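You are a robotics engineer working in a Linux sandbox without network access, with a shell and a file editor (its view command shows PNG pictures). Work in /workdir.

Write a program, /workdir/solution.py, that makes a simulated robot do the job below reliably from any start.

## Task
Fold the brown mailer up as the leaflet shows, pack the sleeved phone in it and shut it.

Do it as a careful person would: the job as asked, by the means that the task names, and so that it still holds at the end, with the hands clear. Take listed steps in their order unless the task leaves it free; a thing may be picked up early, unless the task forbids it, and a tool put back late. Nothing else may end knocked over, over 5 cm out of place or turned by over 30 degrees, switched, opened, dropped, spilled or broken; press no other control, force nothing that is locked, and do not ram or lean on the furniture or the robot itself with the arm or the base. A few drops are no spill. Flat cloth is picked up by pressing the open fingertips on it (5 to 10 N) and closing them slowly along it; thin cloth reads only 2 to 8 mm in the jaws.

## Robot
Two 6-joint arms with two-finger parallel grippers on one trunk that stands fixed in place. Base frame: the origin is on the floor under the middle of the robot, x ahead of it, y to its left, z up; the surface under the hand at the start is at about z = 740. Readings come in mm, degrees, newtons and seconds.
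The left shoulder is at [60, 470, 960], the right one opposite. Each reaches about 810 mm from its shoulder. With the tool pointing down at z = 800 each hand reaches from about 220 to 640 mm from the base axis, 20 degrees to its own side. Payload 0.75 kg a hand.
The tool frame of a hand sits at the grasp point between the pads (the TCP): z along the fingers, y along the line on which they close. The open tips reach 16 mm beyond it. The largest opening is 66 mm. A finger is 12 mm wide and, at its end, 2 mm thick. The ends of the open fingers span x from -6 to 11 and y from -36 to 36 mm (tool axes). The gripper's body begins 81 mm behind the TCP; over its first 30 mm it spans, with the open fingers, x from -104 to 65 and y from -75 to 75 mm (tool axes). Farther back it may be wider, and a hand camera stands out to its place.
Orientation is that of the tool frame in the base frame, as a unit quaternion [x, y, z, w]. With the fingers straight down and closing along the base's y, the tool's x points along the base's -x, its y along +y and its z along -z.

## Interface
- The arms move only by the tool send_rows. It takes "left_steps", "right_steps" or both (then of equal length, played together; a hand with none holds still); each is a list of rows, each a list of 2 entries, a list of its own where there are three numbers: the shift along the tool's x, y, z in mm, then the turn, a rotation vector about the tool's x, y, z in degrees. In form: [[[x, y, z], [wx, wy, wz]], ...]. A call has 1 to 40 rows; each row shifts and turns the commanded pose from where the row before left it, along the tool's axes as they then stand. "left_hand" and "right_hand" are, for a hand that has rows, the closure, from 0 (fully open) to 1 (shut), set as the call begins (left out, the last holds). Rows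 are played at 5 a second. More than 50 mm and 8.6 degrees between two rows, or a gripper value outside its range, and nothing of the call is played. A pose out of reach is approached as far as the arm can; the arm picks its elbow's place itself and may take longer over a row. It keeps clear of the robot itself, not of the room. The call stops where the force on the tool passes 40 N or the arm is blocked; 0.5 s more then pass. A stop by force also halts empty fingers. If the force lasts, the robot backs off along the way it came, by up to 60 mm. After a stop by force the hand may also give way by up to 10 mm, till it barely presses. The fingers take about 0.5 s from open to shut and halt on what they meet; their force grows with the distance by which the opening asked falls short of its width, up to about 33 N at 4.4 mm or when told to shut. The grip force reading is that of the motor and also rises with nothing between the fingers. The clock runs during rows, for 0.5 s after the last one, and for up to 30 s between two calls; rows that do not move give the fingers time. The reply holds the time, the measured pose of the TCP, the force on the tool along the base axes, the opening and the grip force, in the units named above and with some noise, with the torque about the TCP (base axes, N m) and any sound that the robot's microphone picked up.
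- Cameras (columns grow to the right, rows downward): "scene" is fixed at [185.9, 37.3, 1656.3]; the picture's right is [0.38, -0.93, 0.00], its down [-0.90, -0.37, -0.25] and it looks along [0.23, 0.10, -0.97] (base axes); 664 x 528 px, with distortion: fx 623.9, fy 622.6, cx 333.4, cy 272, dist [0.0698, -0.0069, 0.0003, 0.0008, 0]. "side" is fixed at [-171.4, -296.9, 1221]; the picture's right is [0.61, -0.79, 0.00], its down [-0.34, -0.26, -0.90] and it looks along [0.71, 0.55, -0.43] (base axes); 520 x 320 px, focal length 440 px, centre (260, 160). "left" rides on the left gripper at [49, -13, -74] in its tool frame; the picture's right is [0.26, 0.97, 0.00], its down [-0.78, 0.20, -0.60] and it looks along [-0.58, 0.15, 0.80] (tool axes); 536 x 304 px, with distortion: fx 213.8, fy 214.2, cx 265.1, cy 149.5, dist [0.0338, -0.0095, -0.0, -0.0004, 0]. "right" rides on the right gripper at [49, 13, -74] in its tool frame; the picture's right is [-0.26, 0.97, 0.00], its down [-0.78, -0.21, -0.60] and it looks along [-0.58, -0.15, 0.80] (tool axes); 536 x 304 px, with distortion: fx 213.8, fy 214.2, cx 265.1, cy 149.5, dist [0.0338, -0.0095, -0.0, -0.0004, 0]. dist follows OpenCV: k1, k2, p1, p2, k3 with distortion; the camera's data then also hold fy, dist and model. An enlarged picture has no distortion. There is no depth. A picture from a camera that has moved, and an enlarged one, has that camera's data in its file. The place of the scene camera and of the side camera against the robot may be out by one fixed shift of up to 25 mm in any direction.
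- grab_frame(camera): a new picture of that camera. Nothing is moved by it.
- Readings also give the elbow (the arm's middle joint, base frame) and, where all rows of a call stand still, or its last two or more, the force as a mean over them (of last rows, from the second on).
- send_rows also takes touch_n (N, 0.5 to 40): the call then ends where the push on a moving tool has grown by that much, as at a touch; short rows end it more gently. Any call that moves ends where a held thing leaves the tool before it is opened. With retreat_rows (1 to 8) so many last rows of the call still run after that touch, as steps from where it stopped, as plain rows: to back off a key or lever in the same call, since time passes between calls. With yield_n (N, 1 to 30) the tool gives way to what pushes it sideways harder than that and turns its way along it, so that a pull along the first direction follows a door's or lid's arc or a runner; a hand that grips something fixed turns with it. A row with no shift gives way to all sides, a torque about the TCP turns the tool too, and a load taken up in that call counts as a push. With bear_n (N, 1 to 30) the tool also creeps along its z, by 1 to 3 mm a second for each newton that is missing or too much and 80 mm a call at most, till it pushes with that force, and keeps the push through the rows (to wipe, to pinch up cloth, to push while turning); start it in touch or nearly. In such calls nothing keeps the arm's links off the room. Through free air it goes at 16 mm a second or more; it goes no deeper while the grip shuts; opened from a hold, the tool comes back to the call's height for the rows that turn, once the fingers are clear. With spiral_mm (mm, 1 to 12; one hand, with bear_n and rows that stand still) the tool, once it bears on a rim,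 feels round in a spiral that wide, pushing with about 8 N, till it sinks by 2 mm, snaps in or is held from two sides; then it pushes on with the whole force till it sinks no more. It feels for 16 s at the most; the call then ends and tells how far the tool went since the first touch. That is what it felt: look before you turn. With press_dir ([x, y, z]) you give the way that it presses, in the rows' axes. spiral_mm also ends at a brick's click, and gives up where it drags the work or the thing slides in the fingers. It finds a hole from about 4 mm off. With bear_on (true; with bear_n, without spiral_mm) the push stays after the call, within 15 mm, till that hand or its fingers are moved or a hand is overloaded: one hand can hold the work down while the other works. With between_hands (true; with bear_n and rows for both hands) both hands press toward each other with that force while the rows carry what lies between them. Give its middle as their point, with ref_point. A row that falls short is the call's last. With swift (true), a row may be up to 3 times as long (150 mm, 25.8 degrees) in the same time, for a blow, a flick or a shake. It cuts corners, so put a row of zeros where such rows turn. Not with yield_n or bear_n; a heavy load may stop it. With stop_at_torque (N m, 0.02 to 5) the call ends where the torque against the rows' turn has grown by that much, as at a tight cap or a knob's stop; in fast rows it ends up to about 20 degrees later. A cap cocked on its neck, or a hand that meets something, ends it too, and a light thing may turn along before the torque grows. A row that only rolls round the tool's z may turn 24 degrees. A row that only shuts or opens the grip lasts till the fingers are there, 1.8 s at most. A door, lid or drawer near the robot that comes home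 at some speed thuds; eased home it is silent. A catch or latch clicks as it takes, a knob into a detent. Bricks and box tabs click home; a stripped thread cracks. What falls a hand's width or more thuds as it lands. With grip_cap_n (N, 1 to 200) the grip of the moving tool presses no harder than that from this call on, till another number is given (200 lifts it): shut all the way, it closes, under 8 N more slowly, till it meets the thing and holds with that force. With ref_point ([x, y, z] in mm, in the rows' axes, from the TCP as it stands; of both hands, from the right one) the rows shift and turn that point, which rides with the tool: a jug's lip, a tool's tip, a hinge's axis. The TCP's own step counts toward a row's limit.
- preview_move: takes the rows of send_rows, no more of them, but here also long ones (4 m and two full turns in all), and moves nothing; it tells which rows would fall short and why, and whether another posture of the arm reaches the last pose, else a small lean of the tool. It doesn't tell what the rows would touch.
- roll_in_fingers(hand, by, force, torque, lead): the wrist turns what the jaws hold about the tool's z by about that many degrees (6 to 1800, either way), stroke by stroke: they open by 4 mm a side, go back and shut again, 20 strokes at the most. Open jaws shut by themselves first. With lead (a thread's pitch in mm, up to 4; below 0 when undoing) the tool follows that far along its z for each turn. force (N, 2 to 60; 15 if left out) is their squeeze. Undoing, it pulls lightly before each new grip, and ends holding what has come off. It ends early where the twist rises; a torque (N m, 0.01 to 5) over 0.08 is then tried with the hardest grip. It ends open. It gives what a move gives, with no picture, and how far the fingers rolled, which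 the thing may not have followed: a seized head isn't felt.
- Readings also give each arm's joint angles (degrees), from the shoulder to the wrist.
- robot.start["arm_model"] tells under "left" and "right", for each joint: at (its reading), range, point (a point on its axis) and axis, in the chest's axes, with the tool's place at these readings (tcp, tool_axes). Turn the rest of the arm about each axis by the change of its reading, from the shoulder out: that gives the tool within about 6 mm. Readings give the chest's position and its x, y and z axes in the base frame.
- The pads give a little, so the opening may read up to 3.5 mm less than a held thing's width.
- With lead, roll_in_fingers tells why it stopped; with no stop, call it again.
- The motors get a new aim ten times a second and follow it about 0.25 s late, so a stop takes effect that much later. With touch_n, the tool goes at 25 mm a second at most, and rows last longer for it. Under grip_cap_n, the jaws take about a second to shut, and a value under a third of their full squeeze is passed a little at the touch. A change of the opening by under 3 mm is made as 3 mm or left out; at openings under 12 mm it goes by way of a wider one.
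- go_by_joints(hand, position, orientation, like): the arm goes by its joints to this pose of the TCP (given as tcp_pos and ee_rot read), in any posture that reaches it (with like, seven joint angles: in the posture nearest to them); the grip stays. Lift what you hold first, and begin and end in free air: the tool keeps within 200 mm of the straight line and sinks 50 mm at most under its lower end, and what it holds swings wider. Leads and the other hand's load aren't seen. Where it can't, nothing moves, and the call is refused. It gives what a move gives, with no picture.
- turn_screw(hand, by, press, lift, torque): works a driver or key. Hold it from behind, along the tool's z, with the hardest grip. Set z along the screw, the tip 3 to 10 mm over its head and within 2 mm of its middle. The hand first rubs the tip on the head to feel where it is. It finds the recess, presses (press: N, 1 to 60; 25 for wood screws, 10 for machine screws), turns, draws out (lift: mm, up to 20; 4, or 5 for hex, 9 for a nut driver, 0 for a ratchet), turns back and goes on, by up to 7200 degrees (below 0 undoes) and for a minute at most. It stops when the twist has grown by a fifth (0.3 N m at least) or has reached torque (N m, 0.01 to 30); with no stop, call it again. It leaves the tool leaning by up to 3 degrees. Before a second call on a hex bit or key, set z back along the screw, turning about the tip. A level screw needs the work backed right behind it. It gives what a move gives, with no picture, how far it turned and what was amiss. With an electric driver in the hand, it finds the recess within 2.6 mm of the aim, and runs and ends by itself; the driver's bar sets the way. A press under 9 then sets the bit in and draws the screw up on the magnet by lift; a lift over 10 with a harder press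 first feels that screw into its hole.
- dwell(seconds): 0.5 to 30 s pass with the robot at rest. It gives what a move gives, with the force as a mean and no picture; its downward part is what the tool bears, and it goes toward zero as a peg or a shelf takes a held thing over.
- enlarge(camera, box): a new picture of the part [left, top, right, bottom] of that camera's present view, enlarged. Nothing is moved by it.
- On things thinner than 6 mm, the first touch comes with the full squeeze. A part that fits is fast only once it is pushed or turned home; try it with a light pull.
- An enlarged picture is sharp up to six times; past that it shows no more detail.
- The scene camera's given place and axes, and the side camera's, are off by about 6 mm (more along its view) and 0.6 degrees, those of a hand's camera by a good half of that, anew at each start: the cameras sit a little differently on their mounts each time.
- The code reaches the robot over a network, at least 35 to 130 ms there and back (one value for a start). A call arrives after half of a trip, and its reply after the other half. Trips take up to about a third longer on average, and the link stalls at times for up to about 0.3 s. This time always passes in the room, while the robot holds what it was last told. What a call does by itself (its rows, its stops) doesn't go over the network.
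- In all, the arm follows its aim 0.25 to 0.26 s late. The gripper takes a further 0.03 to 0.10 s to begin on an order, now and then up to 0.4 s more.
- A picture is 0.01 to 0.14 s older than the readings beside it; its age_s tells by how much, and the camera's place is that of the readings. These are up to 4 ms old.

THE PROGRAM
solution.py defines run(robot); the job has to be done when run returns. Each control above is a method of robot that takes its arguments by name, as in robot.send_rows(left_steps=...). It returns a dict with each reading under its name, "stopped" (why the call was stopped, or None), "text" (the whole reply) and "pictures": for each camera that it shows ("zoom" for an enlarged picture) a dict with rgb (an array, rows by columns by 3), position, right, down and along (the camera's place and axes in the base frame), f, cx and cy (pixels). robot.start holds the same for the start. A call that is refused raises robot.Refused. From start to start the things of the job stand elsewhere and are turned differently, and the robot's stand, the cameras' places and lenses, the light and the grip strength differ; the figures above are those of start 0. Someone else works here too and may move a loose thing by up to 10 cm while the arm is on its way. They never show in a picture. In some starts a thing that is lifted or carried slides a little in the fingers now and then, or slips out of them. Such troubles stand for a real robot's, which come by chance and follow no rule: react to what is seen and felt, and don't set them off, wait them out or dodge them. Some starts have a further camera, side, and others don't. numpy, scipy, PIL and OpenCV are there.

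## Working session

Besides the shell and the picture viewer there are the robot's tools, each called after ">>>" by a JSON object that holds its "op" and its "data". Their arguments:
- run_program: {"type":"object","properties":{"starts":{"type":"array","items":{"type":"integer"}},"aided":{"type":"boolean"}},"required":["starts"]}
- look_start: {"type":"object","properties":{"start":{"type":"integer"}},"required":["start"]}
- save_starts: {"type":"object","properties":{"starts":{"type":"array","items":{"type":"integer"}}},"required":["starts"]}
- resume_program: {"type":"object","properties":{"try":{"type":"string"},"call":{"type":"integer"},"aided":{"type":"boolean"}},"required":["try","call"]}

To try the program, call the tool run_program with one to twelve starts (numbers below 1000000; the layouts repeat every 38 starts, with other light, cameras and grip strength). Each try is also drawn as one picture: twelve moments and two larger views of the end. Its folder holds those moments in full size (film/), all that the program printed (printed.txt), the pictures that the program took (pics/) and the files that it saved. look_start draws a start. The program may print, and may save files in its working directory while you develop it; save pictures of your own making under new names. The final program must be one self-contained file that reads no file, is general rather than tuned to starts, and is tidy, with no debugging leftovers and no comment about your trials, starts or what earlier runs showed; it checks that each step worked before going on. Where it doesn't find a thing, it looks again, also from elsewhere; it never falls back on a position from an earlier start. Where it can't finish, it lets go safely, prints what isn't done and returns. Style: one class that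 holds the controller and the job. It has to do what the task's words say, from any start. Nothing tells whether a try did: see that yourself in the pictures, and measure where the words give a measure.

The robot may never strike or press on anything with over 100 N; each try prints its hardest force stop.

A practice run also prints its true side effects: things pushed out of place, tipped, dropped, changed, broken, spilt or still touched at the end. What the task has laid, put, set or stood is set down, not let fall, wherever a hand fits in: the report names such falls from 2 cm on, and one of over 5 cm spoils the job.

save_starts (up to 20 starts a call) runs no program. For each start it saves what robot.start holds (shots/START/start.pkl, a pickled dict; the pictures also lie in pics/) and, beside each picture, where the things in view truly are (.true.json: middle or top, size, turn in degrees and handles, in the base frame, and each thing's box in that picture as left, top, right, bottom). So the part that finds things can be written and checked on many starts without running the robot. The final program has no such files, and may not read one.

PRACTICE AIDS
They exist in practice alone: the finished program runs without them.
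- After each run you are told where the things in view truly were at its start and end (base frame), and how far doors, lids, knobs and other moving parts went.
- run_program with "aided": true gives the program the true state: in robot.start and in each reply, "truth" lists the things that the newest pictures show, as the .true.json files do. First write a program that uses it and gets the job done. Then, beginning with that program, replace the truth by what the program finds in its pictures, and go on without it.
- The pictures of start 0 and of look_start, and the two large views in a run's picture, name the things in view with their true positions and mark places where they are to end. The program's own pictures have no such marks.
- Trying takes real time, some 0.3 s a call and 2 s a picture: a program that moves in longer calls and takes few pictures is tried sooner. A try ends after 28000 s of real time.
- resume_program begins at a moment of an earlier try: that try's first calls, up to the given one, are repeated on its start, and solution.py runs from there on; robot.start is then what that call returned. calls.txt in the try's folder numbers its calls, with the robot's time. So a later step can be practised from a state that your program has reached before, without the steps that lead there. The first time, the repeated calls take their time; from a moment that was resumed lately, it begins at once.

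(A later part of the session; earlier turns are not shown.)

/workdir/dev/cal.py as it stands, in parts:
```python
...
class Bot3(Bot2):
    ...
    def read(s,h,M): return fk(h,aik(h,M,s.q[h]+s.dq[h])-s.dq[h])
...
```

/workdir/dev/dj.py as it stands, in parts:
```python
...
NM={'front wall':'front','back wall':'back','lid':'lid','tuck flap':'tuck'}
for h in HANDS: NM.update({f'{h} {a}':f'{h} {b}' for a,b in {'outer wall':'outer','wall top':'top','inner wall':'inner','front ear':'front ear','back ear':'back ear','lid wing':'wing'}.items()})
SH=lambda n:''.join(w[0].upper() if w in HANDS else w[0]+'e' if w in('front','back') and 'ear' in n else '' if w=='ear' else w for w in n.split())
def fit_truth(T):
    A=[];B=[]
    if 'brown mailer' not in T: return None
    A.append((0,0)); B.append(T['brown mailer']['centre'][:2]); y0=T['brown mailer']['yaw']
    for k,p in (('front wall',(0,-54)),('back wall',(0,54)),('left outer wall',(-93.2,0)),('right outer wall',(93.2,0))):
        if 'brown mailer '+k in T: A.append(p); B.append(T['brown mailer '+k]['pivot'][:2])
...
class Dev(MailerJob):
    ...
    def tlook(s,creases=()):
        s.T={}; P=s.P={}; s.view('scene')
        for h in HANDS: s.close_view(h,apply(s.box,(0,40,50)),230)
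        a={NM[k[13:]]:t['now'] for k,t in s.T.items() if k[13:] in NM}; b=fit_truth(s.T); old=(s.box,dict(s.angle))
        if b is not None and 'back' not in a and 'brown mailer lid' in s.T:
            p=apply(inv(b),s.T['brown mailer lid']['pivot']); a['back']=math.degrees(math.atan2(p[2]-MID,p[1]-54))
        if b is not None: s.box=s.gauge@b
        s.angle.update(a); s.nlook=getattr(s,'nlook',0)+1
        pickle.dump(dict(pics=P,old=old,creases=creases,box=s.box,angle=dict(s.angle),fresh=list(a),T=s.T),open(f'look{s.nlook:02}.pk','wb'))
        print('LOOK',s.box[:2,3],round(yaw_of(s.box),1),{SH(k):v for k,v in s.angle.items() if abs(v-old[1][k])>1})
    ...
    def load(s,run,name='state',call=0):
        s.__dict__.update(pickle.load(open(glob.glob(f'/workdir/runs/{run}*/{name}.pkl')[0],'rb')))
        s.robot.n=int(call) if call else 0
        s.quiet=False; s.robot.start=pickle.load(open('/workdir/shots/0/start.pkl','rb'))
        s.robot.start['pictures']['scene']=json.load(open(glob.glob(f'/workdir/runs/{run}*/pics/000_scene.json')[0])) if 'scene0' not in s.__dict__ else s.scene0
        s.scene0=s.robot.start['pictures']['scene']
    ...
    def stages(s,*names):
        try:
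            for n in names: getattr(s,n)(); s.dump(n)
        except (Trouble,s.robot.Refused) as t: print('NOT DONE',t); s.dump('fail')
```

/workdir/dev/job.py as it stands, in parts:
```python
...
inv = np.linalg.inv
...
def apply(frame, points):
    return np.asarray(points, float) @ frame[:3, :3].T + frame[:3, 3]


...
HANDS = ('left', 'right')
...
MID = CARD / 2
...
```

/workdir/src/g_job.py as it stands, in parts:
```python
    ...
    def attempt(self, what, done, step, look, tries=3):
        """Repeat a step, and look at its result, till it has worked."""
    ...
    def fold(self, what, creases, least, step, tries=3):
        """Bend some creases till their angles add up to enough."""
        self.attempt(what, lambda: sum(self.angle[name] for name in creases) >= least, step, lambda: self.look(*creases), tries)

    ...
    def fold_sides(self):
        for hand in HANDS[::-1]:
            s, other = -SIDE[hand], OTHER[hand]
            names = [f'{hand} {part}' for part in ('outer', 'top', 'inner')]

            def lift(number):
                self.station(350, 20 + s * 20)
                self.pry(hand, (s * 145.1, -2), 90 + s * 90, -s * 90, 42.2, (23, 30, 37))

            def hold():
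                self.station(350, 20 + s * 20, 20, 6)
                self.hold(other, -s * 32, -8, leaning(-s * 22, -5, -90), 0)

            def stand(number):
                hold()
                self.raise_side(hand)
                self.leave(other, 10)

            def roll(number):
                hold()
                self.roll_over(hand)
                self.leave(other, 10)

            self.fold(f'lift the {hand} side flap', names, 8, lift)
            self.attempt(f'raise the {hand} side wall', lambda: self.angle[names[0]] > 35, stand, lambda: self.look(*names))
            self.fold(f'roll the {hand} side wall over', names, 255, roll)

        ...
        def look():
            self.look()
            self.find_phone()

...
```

>>> {"op": "resume_program", "data": {"try": "067_start41", "call": 180, "aided": true}}

```text
start 41: the program ran to its end; ended at 1353 s after 516 calls; force stops 0; side effects: rb tray was pushed out of place; picture: runs/077_start41/film.png
truly, at the start (base frame, mm): brown mailer middle [461.0, 198.0, 741.0], turned -8.0 degrees; sleeved phone middle [462.0, -77.0, 756.0], turned 25.0 degrees; brown mailer inside top [462.0, 202.0, 743.0], turned -8.0 degrees; blue parts tray middle [462.0, -77.0, 745.0], turned 25.0 degrees; brown mailer left front ear middle [339.0, 140.0, 741.0], turned to -0.0 degrees (shut 90.0, open 0.0); brown mailer left back ear middle [359.0, 289.0, 741.0], turned to 0.0 degrees (shut 90.0, open 0.0); brown mailer front wall middle [450.0, 123.0, 741.0], turned to 0.0 degrees (shut 90.0, open 0.0); brown mailer left lid wing middle [385.0, 364.0, 741.0], turned to 0.0 degrees (shut 90.0, open 0.0); brown mailer left inner wall middle [295.0, 222.0, 741.0], turned to 0.0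 degrees (shut 90.0, open 0.0); brown mailer left wall top middle [321.0, 218.0, 741.0], turned to 0.0 degrees (shut 90.0, open 0.0); brown mailer left outer wall middle [346.0, 215.0, 741.0], turned to 0.0 degrees (shut 90.0, open 0.0); brown mailer back wall middle [472.0, 274.0, 741.0], turned to -0.0 degrees (shut 90.0, open 0.0); brown mailer lid middle [482.0, 348.0, 741.0], turned to -0.0 degrees (shut 90.0, open 0.0); brown mailer right front ear middle [563.0, 108.0, 741.0], turned to -0.0 degrees (shut 90.0, open 0.0); brown mailer tuck flap middle [492.0, 419.0, 741.0], turned to -0.0 degrees (shut 90.0, open 0.0); brown mailer right lid wing middle [579.0, 337.0, 741.0], turned to 0.0 degrees (shut 90.0, open 0.0)
truly, at the end (base frame, mm): brown mailer middle [355.0, 37.0, 741.0], turned -90.0 degrees; sleeved phone middle [404.0, -337.0, 756.0], turned 24.0 degrees; brown mailer inside top [359.0, 37.0, 743.0], turned -90.0 degrees; brown mailer left inner wall middle [356.0, 204.0, 742.0], turned to -0.0 degrees (shut 90.0, open 0.0); brown mailer left lid wing middle [412.0, 135.0, 841.0], turned to 0.1 degrees (shut 90.0, open 0.0); blue parts tray middle [404.0, -337.0, 745.0], turned 24.0 degrees; brown mailer left front ear middle [324.0, 129.0, 763.0], turned to 86.3 degrees (shut 90.0, open 0.0); brown mailer left wall top middle [356.0, 179.0, 742.0], turned to 0.3 degrees (shut 90.0, open 0.0); brown mailer left outer wall middle [356.0, 153.0, 742.0], turned to 0.2 degrees (shut 90.0, open 0.0); brown mailer left back ear middle [387.0, 128.0, 763.0], turned to 87.6 degrees (shut 90.0, open 0.0); brown mailer tuck flap middle [407.0, 37.0, 909.0], turned to 17.2 degrees (shut 90.0, open 0.0); brown mailer right lid wing middle [411.0, -61.0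, 841.0], turned to 0.1 degrees (shut 90.0, open 0.0); brown mailer right wall top middle [355.0, -53.0, 786.0], turned to 91.0 degrees (shut 90.0, open 0.0); brown mailer right front ear middle [324.0, -53.0, 763.0], turned to 89.4 degrees (shut 90.0, open 0.0); brown mailer front wall middle [301.0, 37.0, 764.0], turned to 88.4 degrees (shut 90.0, open 0.0); brown mailer right outer wall middle [355.0, -57.0, 764.0], turned to 89.3 degrees (shut 90.0, open 0.0)
truly, parts that move: brown mailer left front ear turns from 90 (shut) to 0 (open) degrees: -0 at the start, -32.2 to 150.3 on the way, 86.3 at the end; brown mailer left back ear turns from 90 (shut) to 0 (open) degrees: 0 at the start, -27.8 to 148.1 on the way, 87.6 at the end; brown mailer front wall turns from 90 (shut) to 0 (open) degrees: 0 at the start, -0.4 to 147.6 on the way, 88.4 at the end; brown mailer left lid wing turns from 90 (shut) to 0 (open) degrees: 0 at the start, 0 to 0.3 on the way, 0.1 at the end; brown mailer left inner wall turns from 90 (shut) to 0 (open) degrees: 0 at the start, 0 to 0 on the way, -0 at the end; brown mailer left wall top turns from 90 (shut) to 0 (open) degrees: 0 at the start, 0 to 0.5 on the way, 0.3 at the end; brown mailer left outer wall turns from 90 (shut) to 0 (open) degrees: 0 at the start, 0 to 0.6 on the way, 0.2 at the end; brown mailer back wall turns from 90 (shut) to 0 (open) degrees: -0 at the start, -0.1 to 148.1 on the way, 88.4 at the end
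8.7, 'Rtop': 5.4} [351.0, 37.0, 742.0] -90.0 0
lifted pt [143.9  -3.7   3.2] err [-1.7 -0.3  0.2] w 43.9 g 8.8 F [ 9.2 -3.6 21.7] oF [-0.1 -0.2 -0.6] {'Rinner': 26.0} [351.0, 37.0, 742.0] -90.0 0
lifted pt [146.6  -3.4   3.3] err [-0.6 -0.1 -0.7] w 40.3 g 8.8 F [11.5 -5.4 23.9] oF [-0.2 -0.3  0.2] {'Rinner': 36.4, 'Rtop': 0.8, 'Rfe': 96.4, 'Rbe': 87.2, 'back': 84.5} [352.0, 38.0, 741.0] -91.0 0
held pt [146.5  -3.3   3.3] err [-0.7 -0.  -0.6] w 40.3 g 8.7 F [10.1 -3.7 24.4] oF [-0.5 -0.6 -0.1] {} [352.0, 38.0, 741.0] -91.0 0
STOP stopped in row 3 (right hand): the held thing left the tool; the comma
LOOK [348.3  45.1] -89.7 {'Rinner': 18.5}
STEP raise the right side wall 0
borne pt [ 81.3 -13.8  57.5] err [ 1.4  0.3 -1.6] w 26.7 g 0.0 F [-4.   4.6 22.4] oF [ 0.2 -0.2 10.1] {'Rinner': 21.7, 'Rtop': 95.2, 'Rfe': 89.1, 'Router': 86.8, 'front': 87.4, 'Rbe': 88.9} [352.0, 43.0, 741.0] -90.0 0
held pt [ 81.4 -14.2  57. ] err [ 1.6 -0.1 -2.1] w 26.7 g 0.1 F [-4.6  3.6 22.2] oF [ 0.1  0.5 10.9] {'Rinner': 18.5, 'Rtop': 98.0, 'back': 85.9} [352.0, 42.0, 741.0] -90.0 0
LOOK [348.5  44. ] -89.7 {'Router': 40.3, 'Rtop': 50.9}
STEP roll the right side wall over 0
pulled pt [92.3 -8.7 12.2] err [ 1.8 -0.7 -2.8] w 8.6 g 18.5 F [ 0.   2.  18.3] oF [-0.6  0.6 15.8] {'Rinner': 101.3, 'Router': 90.5, 'Rtop': 79.2} [354.0, 40.0, 741.0] -90.0 0
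HEARD click, click
opened pt [ 95.5 -10.9   4.9] err [ 3.2 -2.3 -7.3] w 25.6 g 0.1 F [ 4.2 -2.7  0.7] oF [-2.1  0.2 18.1] {'Rinner': 99.4, 'back': 87.7} [354.0, 40.0, 741.0] -90.0 0
LOOK [350.2  42.9] -89.5 {'Rtop': 89.3, 'Rfe': 89.4}
STEP roll the right side wall over 1
pulled pt [92.7 -9.5  8.2] err [ 2.2 -1.5 -6.8] w 8.6 g 15.7 F [ 0.1  0.8 17.1] oF [-0.1  1.  16.1] {'Rinner': 91.3, 'Rtop': 89.3} [355.0, 39.0, 741.0] -90.0 0
opened pt [ 94.5 -10.4   5.1] err [ 1.8 -0.9 -3.1] w 25.6 g 0.0 F [ 5.7 -3.5  1.4] oF [-2.5  0.5 19.1] {'Router': 89.3, 'Rtop': 88.0} [355.0, 39.0, 741.0] -90.0 0
LOOK [350.4  41.2] -89.7 {'back': 87.62447134694081, 'Rtop': 92.3}
STEP roll the right side wall over 2
pulled pt [92.8 -8.7  8.5] err [ 2.3 -0.7 -6.5] w 8.6 g 16.3 F [ 0.7 -0.1 15.2] oF [-0.4  0.7 15.4] {'Rinner': 88.9, 'Router': 90.5, 'Rtop': 91.7} [356.0, 37.0, 741.0] -90.0 0
opened pt [92.8 -8.   7. ] err [ 0.   0.7 -1.6] w 25.6 g 0.1 F [ 7.4 -3.2  1.3] oF [-2.3  0.3 17.5] {'Router': 89.3, 'Rtop': 90.2} [356.0, 37.0, 741.0] -90.0 0
LOOK [351.5  39.3] -89.6 {'Router': 89.3, 'Rtop': 91.0}
NOT DONE could not roll the right side wall over
DUMP fail 696
```

```bash
cd /workdir; cut -c1-250 runs/077*/printed.txt | head -42; python3 - <<'E'
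p='dev/dj.py'; s=open(p).read()
s=s.replace("        if b is not None: s.box=s.gauge@b\n","""        for h in HANDS:
            t=s.T.get(f'brown mailer {h} wall top')
            if b is not None and t:
                p=apply(inv(b),t['pivot']); o=math.degrees(math.atan2(p[2]-MID,abs(p[0])-93.2)); a.setdefault(h+' outer',o)
                if o>85 and t['now']>72: a.setdefault(h+' inner',179-t['now'])
        if b is not None: s.box=s.gauge@b
""")
open(p,'w').write(s)
p='src/g_job.py'; s=open(p).read()
s=s.replace("""self.attempt(f'raise the {hand} side wall', lambda: self.angle[names[0]] > 35, stand, lambda: self.look(*names))""","""self.fold(f'raise the {hand} side wall', names, 85, stand)""")
s=s.replace("(s * 145.1, -2), 90","(s * 145.1, -8), 90")
open(p,'w').write(s)
E
cat > /workdir/solution.py <<'E'
import sys; sys.path.insert(0,'/workdir/dev')
from dj import *
def run(robot):
    j=Dev(robot); j.load('077','fail',696); j.quiet=2; j.tags=('held','borne','pulled','opened','gripped','lifted','down','shut'); j.tlook()
    j.stages('fold_sides','pack_phone','shut_lid','return_tray')
E
```

```text
STEP lift the front wall 0
lifted pt [-46.8 -54.3   3.8] err [-0.5  1.7  0.5] w 45.6 g 9.1 F [ -4.1 -10.   21.3] oF [-0.2 -0.3  0.4] {'front': 24.2} [353.0, 17.0, 741.0] 1.0 0
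lifted pt [-46.5 -53.9   3.9] err [-0.2  2.2  0.4] w 45.1 g 9.4 F [ -4.4 -10.9  22.5] oF [-0.8  0.9  1.3] {'front': 30.2} [353.0, 17.0, 741.0] 1.0 0
lifted pt [-46.6 -53.7   4. ] err [-0.3  2.6  0.2] w 44.5 g 9.4 F [ -5.6 -13.6  23.8] oF [ 0.3 -0.7  0.2] {'front': 36.1} [353.0, 17.0, 741.0] 1.0 0
held pt [-46.6 -53.6   4.1] err [-0.3  2.7  0.3] w 44.5 g 8.7 F [-2.4 -9.1 23. ] oF [0.1 0.1 0.4] {} [353.0, 18.0, 741.0] 1.0 0
LOOK [349.7  23.3] 1.3 {'front': 15.2}
STEP lift the tuck flap 0
lifted pt [ -1.5 205.3   3.4] err [ 0.3 -1.  -0.4] w 38.9 g 9.9 F [-4.2  8.2 22.4] oF [-1.1  0.  -0.1] {'tuck': 23.4} [353.0, 23.0, 742.0] 0.0 0
lifted pt [ -1.7 205.3   3.2] err [ 0.  -1.1 -1.1] w 38.4 g 8.7 F [-3.7  9.5 21.8] oF [-1.  -0.1 -0.3] {'tuck': 28.8} [353.0, 23.0, 742.0] 0.0 0
lifted pt [ -1.5 205.1   3.5] err [ 0.2 -1.3 -1.1] w 38.0 g 9.3 F [-3.3 10.1 24. ] oF [-0.2 -0.2 -0.7] {'tuck': 34.9} [353.0, 23.0, 742.0] 0.0 0
held pt [ -1.5 204.9   3.5] err [ 0.2 -1.6 -1. ] w 38.0 g 8.9 F [-2.6 10.4 24.4] oF [-1.7 -0.3 -0.1] {} [353.0, 23.0, 742.0] 0.0 0
LOOK [349.8  12.5] 1.0 {'tuck': 13.2}
STEP raise the front wall 0
held pt [-21.9 -24.3  24.6] err [ 4.6 -2.5  0.1] w 29.6 g 0.0 F [ 1.  -7.6  9.6] oF [-1.7  2.2 18.5] {'front': 147.3, 'Lfe': -31.2, 'Rfe': -31.2} [354.0, 9.0, 741.0] 1.0 0
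LOOK [351.1  11.2] 1.5 {'front': 87.9, 'Lfe': -15.4}
STEP lift the back wall 0
held pt [  0.1  44.7 169.2] err [-0.  -1.2  0.3] w 30.0 g 0.1 F [-2.3  3.   1.4] oF [ 0.6 -0.6 17.4] {'tuck': 20.0, 'back': 84.5, 'front': 87.8, 'lid': 9.7, 'Rfe': -15.3, 'Lfe': -15.3} [355.0, 10.0, 741.0] 1.0 0
LOOK [351.6  12.4] 1.5 {'back': 45.5, 'tuck': 17.9}
STEP raise the back wall 0
STEP move the mailer 0
gripped pt [ 27.7 -55.6  20.8] err [-2.3 -0.7 -4.6] w 2.1 g 17.4 F [-1.2 -1.4  3.7] oF [-1.6  0.8  1. ] {'front': 90.5, 'back': 44.6, 'lid': 0.7} [355.0, 10.0, 741.0] 1.0 0
LOOK [321.   70.7] -89.9 {'back': 44.1, 'Rfe': -15.3}
borne pt [-10.4  28.7  27.8] err [-0.6 -1.1 -4.9] w 0.0 g 25.4 F [ 0.6  6.9 12.5] oF [ 0.8 -0.4 16.3] {'back': 141.0, 'Rbe': -8.2, 'front': 87.6, 'Lbe': -7.8, 'tuck': 17.8} [325.0, 69.0, 741.0] -90.0 0
held pt [-11.2  24.8  24.1] err [-1.4 -5.  -8.6] w 0.0 g 25.9 F [3.1 5.4 9.7] oF [-0.1 -0.3 16.9] {'back': 148.1, 'Rbe': -27.8, 'Lbe': -27.8} [324.0, 69.0, 741.0] -90.0 0
LOOK [315.9  72.2] -87.6 {'back': 88.0, 'Lbe': -12.7}
DUMP raise_walls 360
STEP fold the right back ear 0
STEP move the mailer 0
gripped pt [ 33.1 -57.3  20.6] err [ 3.1 -2.3 -4.8] w 2.1 g 16.5 F [ 1.1 -0.6  4.3] oF [ 0.4 -1.2  0.3] {'front': 88.8, 'back': 87.8, 'Rbe': -12.7} [320.0, 70.0, 741.0] -88.0 0
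LOOK [370.8  17.9] -90.3 {'Rbe': -12.7}
held pt [62.2 29.  20.1] err [0.4 1.2 1.4] w 0.0 g 25.5 F [-1.8  2.1 -3.9] oF [-3.7 -3.1 20.7] {'Rbe': 144.9, 'Lbe': -12.7, 'back': 82.1, 'front': 86.8} [378.0, 13.0, 742.0] -90.0 0
LOOK [374.2  15.6] -89.7 {'Rbe': 85.2}
STEP fold the right front ear 0
held pt [ 63.5 -24.7  12.9] err [-1.2 -1.9 -1.8] w 24.1 g 0.4 F [ 4.1 -1.6  0.7] oF [-4.  -3.  22.1] {'Rfe': 144.8, 'front': 81.0, 'Rbe': 85.2} [381.0, 10.0, 742.0] -90.0 0
LOOK [377.2  12.9] -89.7 {'Rfe': 85.5}
STEP fold the left back ear 0
held pt [-60.1  32.   22.1] err [1.1 3.5 2.3] w 0.0 g 25.3 F [ 0.6  0.8 -3.7] oF [ 2.5 -2.6 18.9] {'Lbe': 148.1, 'Rfe': 85.5} [382.0, 12.0, 742.0] -90.0 0
LOOK [378.9  14.6] -89.7 {'Lbe': 88.0}
STEP fold the left front ear 0
held pt [-62.7 -24.   13.9] err [ 1.8 -0.9 -1.3] w 24.1 g 0.2 F [-2.9 -1.8  1. ] oF [ 2.  -2.3 19.3] {'Lfe': 147.1, 'Lbe': 88.0} [385.0, 14.0, 742.0] -91.0 0
LOOK [381.8  17. ] -89.7 {'Lfe': 86.7}
DUMP fold_ears 491
```

>>> {"op": "resume_program", "data": {"try": "077_start41", "call": 696, "aided": true}}

```text
start 41: the program ran to its end; ended at 1981 s after 301 calls; force stops 0; side effects: rb tray was pushed out of place; picture: runs/078_start41/film.png
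truly, at the start (base frame, mm): brown mailer middle [461.0, 198.0, 741.0], turned -8.0 degrees; sleeved phone middle [462.0, -77.0, 756.0], turned 25.0 degrees; brown mailer inside top [462.0, 202.0, 743.0], turned -8.0 degrees; blue parts tray middle [462.0, -77.0, 745.0], turned 25.0 degrees; brown mailer left front ear middle [339.0, 140.0, 741.0], turned to -0.0 degrees (shut 90.0, open 0.0); brown mailer left back ear middle [359.0, 289.0, 741.0], turned to 0.0 degrees (shut 90.0, open 0.0); brown mailer front wall middle [450.0, 123.0, 741.0], turned to 0.0 degrees (shut 90.0, open 0.0); brown mailer left lid wing middle [385.0, 364.0, 741.0], turned to 0.0 degrees (shut 90.0, open 0.0); brown mailer left inner wall middle [295.0, 222.0, 741.0], turned to 0.0 degrees (shut 90.0, open 0.0); brown mailer left wall top middle [321.0, 218.0, 741.0], turned to 0.0 degrees (shut 90.0, open 0.0); brown mailer left outer wall middle [346.0, 215.0, 741.0], turned to 0.0 degrees (shut 90.0, open 0.0); brown mailer back wall middle [472.0, 274.0, 741.0], turned to -0.0 degrees (shut 90.0, open 0.0); brown mailer lid middle [482.0, 348.0, 741.0], turned to -0.0 degrees (shut 90.0, open 0.0); brown mailer right front ear middle [563.0, 108.0, 741.0], turned to -0.0 degrees (shut 90.0, open 0.0); brown mailer tuck flap middle [492.0, 419.0, 741.0], turned to -0.0 degrees (shut 90.0, open 0.0); brown mailer right lid wing middle [579.0, 337.0, 741.0], turned to 0.0 degrees (shut 90.0, open 0.0)
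truly, at the end (base frame, mm): brown mailer middle [348.0, -4.0, 741.0], turned -90.0 degrees; sleeved phone middle [356.0, 1.0, 755.0], turned 179.0 degrees; brown mailer inside top [352.0, -4.0, 743.0], turned -90.0 degrees; blue parts tray middle [404.0, -337.0, 745.0], turned 24.0 degrees; brown mailer right lid wing middle [386.0, -85.0, 841.0], turned to 91.7 degrees (shut 90.0, open 0.0); brown mailer left lid wing middle [385.0, 79.0, 841.0], turned to 87.7 degrees (shut 90.0, open 0.0); brown mailer right wall top middle [349.0, -94.0, 786.0], turned to 90.7 degrees (shut 90.0, open 0.0); brown mailer left wall top middle [348.0, 87.0, 787.0], turned to 84.9 degrees (shut 90.0, open 0.0); brown mailer right front ear middle [318.0, -94.0, 763.0], turned to 89.4 degrees (shut 90.0, open 0.0); brown mailer left front ear middle [317.0, 86.0, 763.0], turned to 89.4 degrees (shut 90.0, open 0.0); brown mailer right outer wall middle [349.0, -97.0, 764.0], turned to 89.3 degrees (shut 90.0, open 0.0); brown mailer left outer wall middle [348.0, 90.0, 764.0], turned to 89.4 degrees (shut 90.0, open 0.0); brown mailer right inner wall middle [349.0, -90.0, 764.0], turned to 88.4 degrees (shut 90.0, open 0.0); brown mailer left inner wall middle [348.0, 83.0, 765.0], turned to 94.1 degrees (shut 90.0, open 0.0); brown mailer right back ear middle [380.0, -94.0, 763.0], turned to 89.4 degrees (shut 90.0, open 0.0); brown mailer left back ear middle [379.0, 86.0, 763.0], turned to 89.4 degrees (shut 90.0, open 0.0)
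truly, parts that move: brown mailer left front ear turns from 90 (shut) to 0 (open) degrees: -0 at the start, -32.2 to 150.3 on the way, 89.4 at the end; brown mailer left back ear turns from 90 (shut) to 0 (open) degrees: 0 at the start, -27.8 to 148.1 on the way, 89.4 at the end; brown mailer front wall turns from 90 (shut) to 0 (open) degrees: 0 at the start, 0 to 147.6 on the way, 89.8 at the end; brown mailer left lid wing turns from 90 (shut) to 0 (open) degrees: 0 at the start, 0 to 152.9 on the way, 87.7 at the end; brown mailer left inner wall turns from 90 (shut) to 0 (open) degrees: 0 at the start, 0 to 110.6 on the way, 94.1 at the end; brown mailer left wall top turns from 90 (shut) to 0 (open) degrees: 0 at the start, -0.6 to 98.9 on the way, 84.9 at the end; brown mailer left outer wall turns from 90 (shut) to 0 (open) degrees: 0 at the start, -0.3 to 90.6 on the way, 89.4 at the end; brown mailer back wall turns from 90 (shut) to 0 (open) degrees: -0 at the start, -0.1 to 148.1 on the way, 89.8 at the end
eft side wall over 0
pulled pt [-92.6  -7.6  13.9] err [-2.1  0.4 -1.1] w 8.4 g 24.5 F [ 0.8  1.4 20.5] oF [ 2.1  0.2 17.4] {'Linner': 107.3, 'Louter': 90.4, 'Ltop': 73.0, 'back': 88.9} [357.0, -1.0, 741.0] -91.0 0
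opened pt [-95.9  -9.6   5.4] err [-3.3 -2.  -8.5] w 26.5 g 0.0 F [-4.6 -2.   0.4] oF [ 3.  -1.1 18.2] {'Linner': 102.4, 'Ltop': 76.5} [357.0, -1.0, 741.0] -91.0 0
HEARD click, click
LOOK [353.7   2. ] -90.1 {'Louter': 89.4, 'Ltop': 84.9, 'Linner': 94.2, 'Lfe': 89.4, 'Lbe': 89.4}
DUMP fold_sides 823
phone [ 404. -336.] 30.0 0.72
STEP pack the phone 0
gripped pt [334.1  48.8  12.6] err [ 0.6 -2.5 -1.6] w 55.4 g 18.7 F [ 1.4 -2.5  3.3] oF [ 0.7 -1.9  1.2] {'Ltop': 84.9, 'Linner': 94.2} [357.0, 0.0, 741.0] -91.0 0
lifted pt [332.9  52.1  73.2] err [-0.6  0.9  1.1] w 55.4 g 18.5 F [ 0.5 -0.2 -4.7] oF [ 0.5 -0.2  1. ] {} [357.0, 0.0, 741.0] -91.0 0
down pt [-0.1  1.8 19.6] err [-0.1  0.4  0.6] w 55.4 g 18.9 F [ 7.7 -5.2  1.1] oF [-0.9 -1.8  0.4] {} [358.0, 0.0, 742.0] -91.0 0
LOOK [352.7   2. ] -89.9 {}
phone [356.   6.] 174.0 0.65
DUMP pack_phone 852
STEP bend the left wing 0
held pt [-61.1  42.7 116.4] err [-2.4  3.4  0.1] w 0.0 g 22.4 F [ 1.1  2.3 -1.6] oF [1.9 0.3 2.6] {'Lwing': 149.1, 'tuck': 7.1, 'lid': -2.5} [355.0, 0.0, 743.0] -91.0 2
LOOK [351.6   3.3] -90.1 {'Lwing': 87.9}
STEP bend the right wing 0
held pt [ 67.8  55.2 114.1] err [18.2 23.6 -2.6] w 0.0 g 24.7 F [20.6 -1.9  4.1] oF [-16.9  -0.5   4.5] {'Rwing': 56.1, 'tuck': 12.8, 'Lwing': 87.9, 'lid': -1.1} [340.0, 27.0, 750.0] -99.0 10
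LOOK [340.3   1.2] -90.9 {'Rwing': 31.1}
STEP bend the right wing 1
held pt [ 60.9  42.4 116.4] err [1.1 2.5 0.6] w 0.0 g 25.3 F [-2.1  0.8 -2.7] oF [-1.6  0.5  2.4] {'Rwing': 156.6, 'tuck': 4.8, 'lid': -2.9} [344.0, -2.0, 742.0] -91.0 1
LOOK [340.7  -0.1] -90.6 {'Rwing': 91.8}
STEP bend the tuck flap 0
held pt [ 47.9  19.5 164.6] err [-0.4 -3.9 -1.5] w 0.0 g 24.4 F [-1.6  1.2  2.5] oF [-0.9 -1.6 -0.2] {'tuck': 104.5, 'lid': 1.1, 'Rwing': 91.8} [346.0, -3.0, 745.0] -91.0 4
LOOK [342.7  -0.7] -90.1 {}
STEP bend the tuck flap 1
held pt [ 46.7  18.8 164.2] err [ 0.6 -3.4 -4.9] w 0.0 g 25.3 F [ 0.  -0.3  5.9] oF [ 0.  -0.1  0. ] {'tuck': 106.1, 'lid': -0.2} [347.0, -3.0, 744.0] -90.0 3
LOOK [344.   -0.7] -89.7 {}
STEP bend the tuck flap 2
held pt [ 47.   19.6 164.6] err [ 1.1 -2.6 -5.5] w 0.0 g 25.3 F [-0.1 -2.2  4.9] oF [-0.4  0.   0.1] {'tuck': 104.8} [349.0, -4.0, 745.0] -90.0 3
LOOK [345.   -1.4] -89.1 {}
NOT DONE could not bend the tuck flap
DUMP fail 997
```

```bash
cd /workdir/runs/078*; grep -A22 "bend the left wing 0" trace.txt | cut -c1-150; ls film; sed -n '/^87[0-9]\|^88[0-9]\|^89[0-9]/p' calls.txt | cut -c1-120 | head -30
```

```text
852 STEP bend the left wing 0
861 bend pt [-108.6   48.   114.6] err [ 0.3 -2.8 -1. ] w 0.0 g 23.3 F [ 1.1  9.  -3.1] oF [ 1.4 -4.1  2.4] {}
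862 bend pt [-93.3  36.2 116.7] err [-0.9  1.4 -0.1] w 0.0 g 22.9 F [-1.5  8.4 -3.2] oF [ 2.9 -2.9  2.4] {}
863 bend pt [-73.   32.3 116.4] err [ 0.5  0.9 -0.1] w 0.0 g 22.4 F [ 0.8  5.  -3.5] oF [ 3.  -0.1  2.7] {}
864 bend pt [-61.   44.  115.6] err [-1.3  3.1 -0.5] w 0.0 g 23.0 F [-4.7 -5.9  1.8] oF [2.6 0.3 2. ] {}
869 off pt [-129.1   35.8  141.3] err [-0.3  1.1 -2.6] w 0.0 g 22.1 F [ 4.5  5.4 -3.2] oF [ 1.3 -0.2  2.1] {}
881 STEP bend the right wing 0
890 bend pt [108.6  47.6 114.5] err [-0.3 -3.2 -1.1] w 0.0 g 24.8 F [-1.2  8.  -3.3] oF [-2.4 -2.7  3.9] {}
891 bend pt [ 94.5  38.2 116.5] err [ 2.1  3.1 -0.5] w 0.0 g 24.9 F [ 1.8  8.8 -2.7] oF [-5.1 -4.7  2.6] {}
892 bend pt [ 81.7  41.7 116.9] err [ 9.  11.4  0.1] w 0.0 g 24.7 F [ 7.5  7.5 -0.1] oF [-8.  -2.6  4.2] {}
893 bend pt [ 69.9  53.4 114.7] err [17.1 20.2 -1.2] w 0.0 g 24.7 F [21.4 -4.   6.1] oF [-15.9  -0.    2.8] {}
898 off pt [129.   35.5 143. ] err [ 0.3  0.8 -0.8] w 0.0 g 25.1 F [-3.5  4.6 -3.1] oF [-2.2 -3.3  1.8] {}
910 STEP bend the right wing 1
919 bend pt [103.5  39.2 114.3] err [-0.4 -2.1 -1.6] w 0.0 g 25.1 F [ 0.1  7.6 -2.6] oF [-2.9 -2.   2.8] {}
920 bend pt [ 86.8  31.7 116.2] err [-0.4 -1.1 -1.1] w 0.0 g 24.9 F [0.4 5.3 0.8] oF [-3.6 -2.   2.6] {}
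921 bend pt [ 71.7  33.3 117.3] err [-0.9 -0.4  0. ] w 0.0 g 25.3 F [-0.2  3.  -2.2] oF [-2.  -0.6  1.9] {}
922 bend pt [ 60.1  45.  116.5] err [-0.1  2.7  0.4] w 0.0 g 24.7 F [ 3.8 -4.6  2.1] oF [-1.4  0.8  2.6] {}
927 off pt [129.4  34.2 142.7] err [ 0.7 -0.5 -1.1] w 0.0 g 24.4 F [-3.4  4.5 -2.9] oF [-1.4  0.9  2.5] {}
939 STEP bend the tuck flap 0
943 bend pt [ 47.6  12.7 199.6] err [ 0.3 -0.2  1. ] w 0.0 g 25.3 F [ 2.1 -0.3  9.6] oF [ 0.7 -0.4  1.2] {}
944 bend pt [ 46.5   7.3 190.2] err [-0.6 -2.   1. ] w 0.0 g 25.5 F [ 0.9 -1.5  9.7] oF [ 0.1 -1.2  1. ] {}
945 bend pt [ 46.5  10.8 180.1] err [-1.  -2.4 -1.4] w 0.0 g 24.9 F [ 2.6 -4.2  5.6] oF [ 0.2 -1.3  0.5] {}
946 bend pt [ 46.9  14.5 174. ] err [-1.2 -3.1 -0.9] w 0.0 g 25.1 F [ 0.6 -4.8  6.7] oF [ 1.4 -0.8  0.7] {}
00_301s.png
01_378s.png
02_469s.png
03_584s.png
04_724s.png
05_900s.png
06_1059s.png
07_1305s.png
08_1519s.png
09_1663s.png
10_1871s.png
11_1981s.png
870 1714.3 s send_rows
871 1723.0 s send_rows
872 1723.8 s send_rows
873 1724.7 s go_by_joints
874 1726.3 s send_rows
875 1728.1 s send_rows
876 1729.6 s send_rows
877 1732.6 s send_rows
878 1733.5 s go_by_joints
879 1733.6 s grab_frame
880 1733.8 s enlarge
881 1734.0 s enlarge
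882 1737.1 s send_rows
883 1738.5 s send_rows
884 1740.6 s send_rows
885 1742.5 s send_rows
886 1751.1 s send_rows
887 1752.3 s send_rows
888 1754.0 s send_rows
889 1755.8 s send_rows
890 1758.3 s send_rows
891 1760.7 s send_rows
892 1762.9 s send_rows
893 1765.2 s send_rows
894 1766.2 s send_rows
895 1776.8 s dwell
896 1777.0 s grab_frame
897 1780.6 s send_rows
898 1781.9 s send_rows
899 1783.5 s send_rows
```

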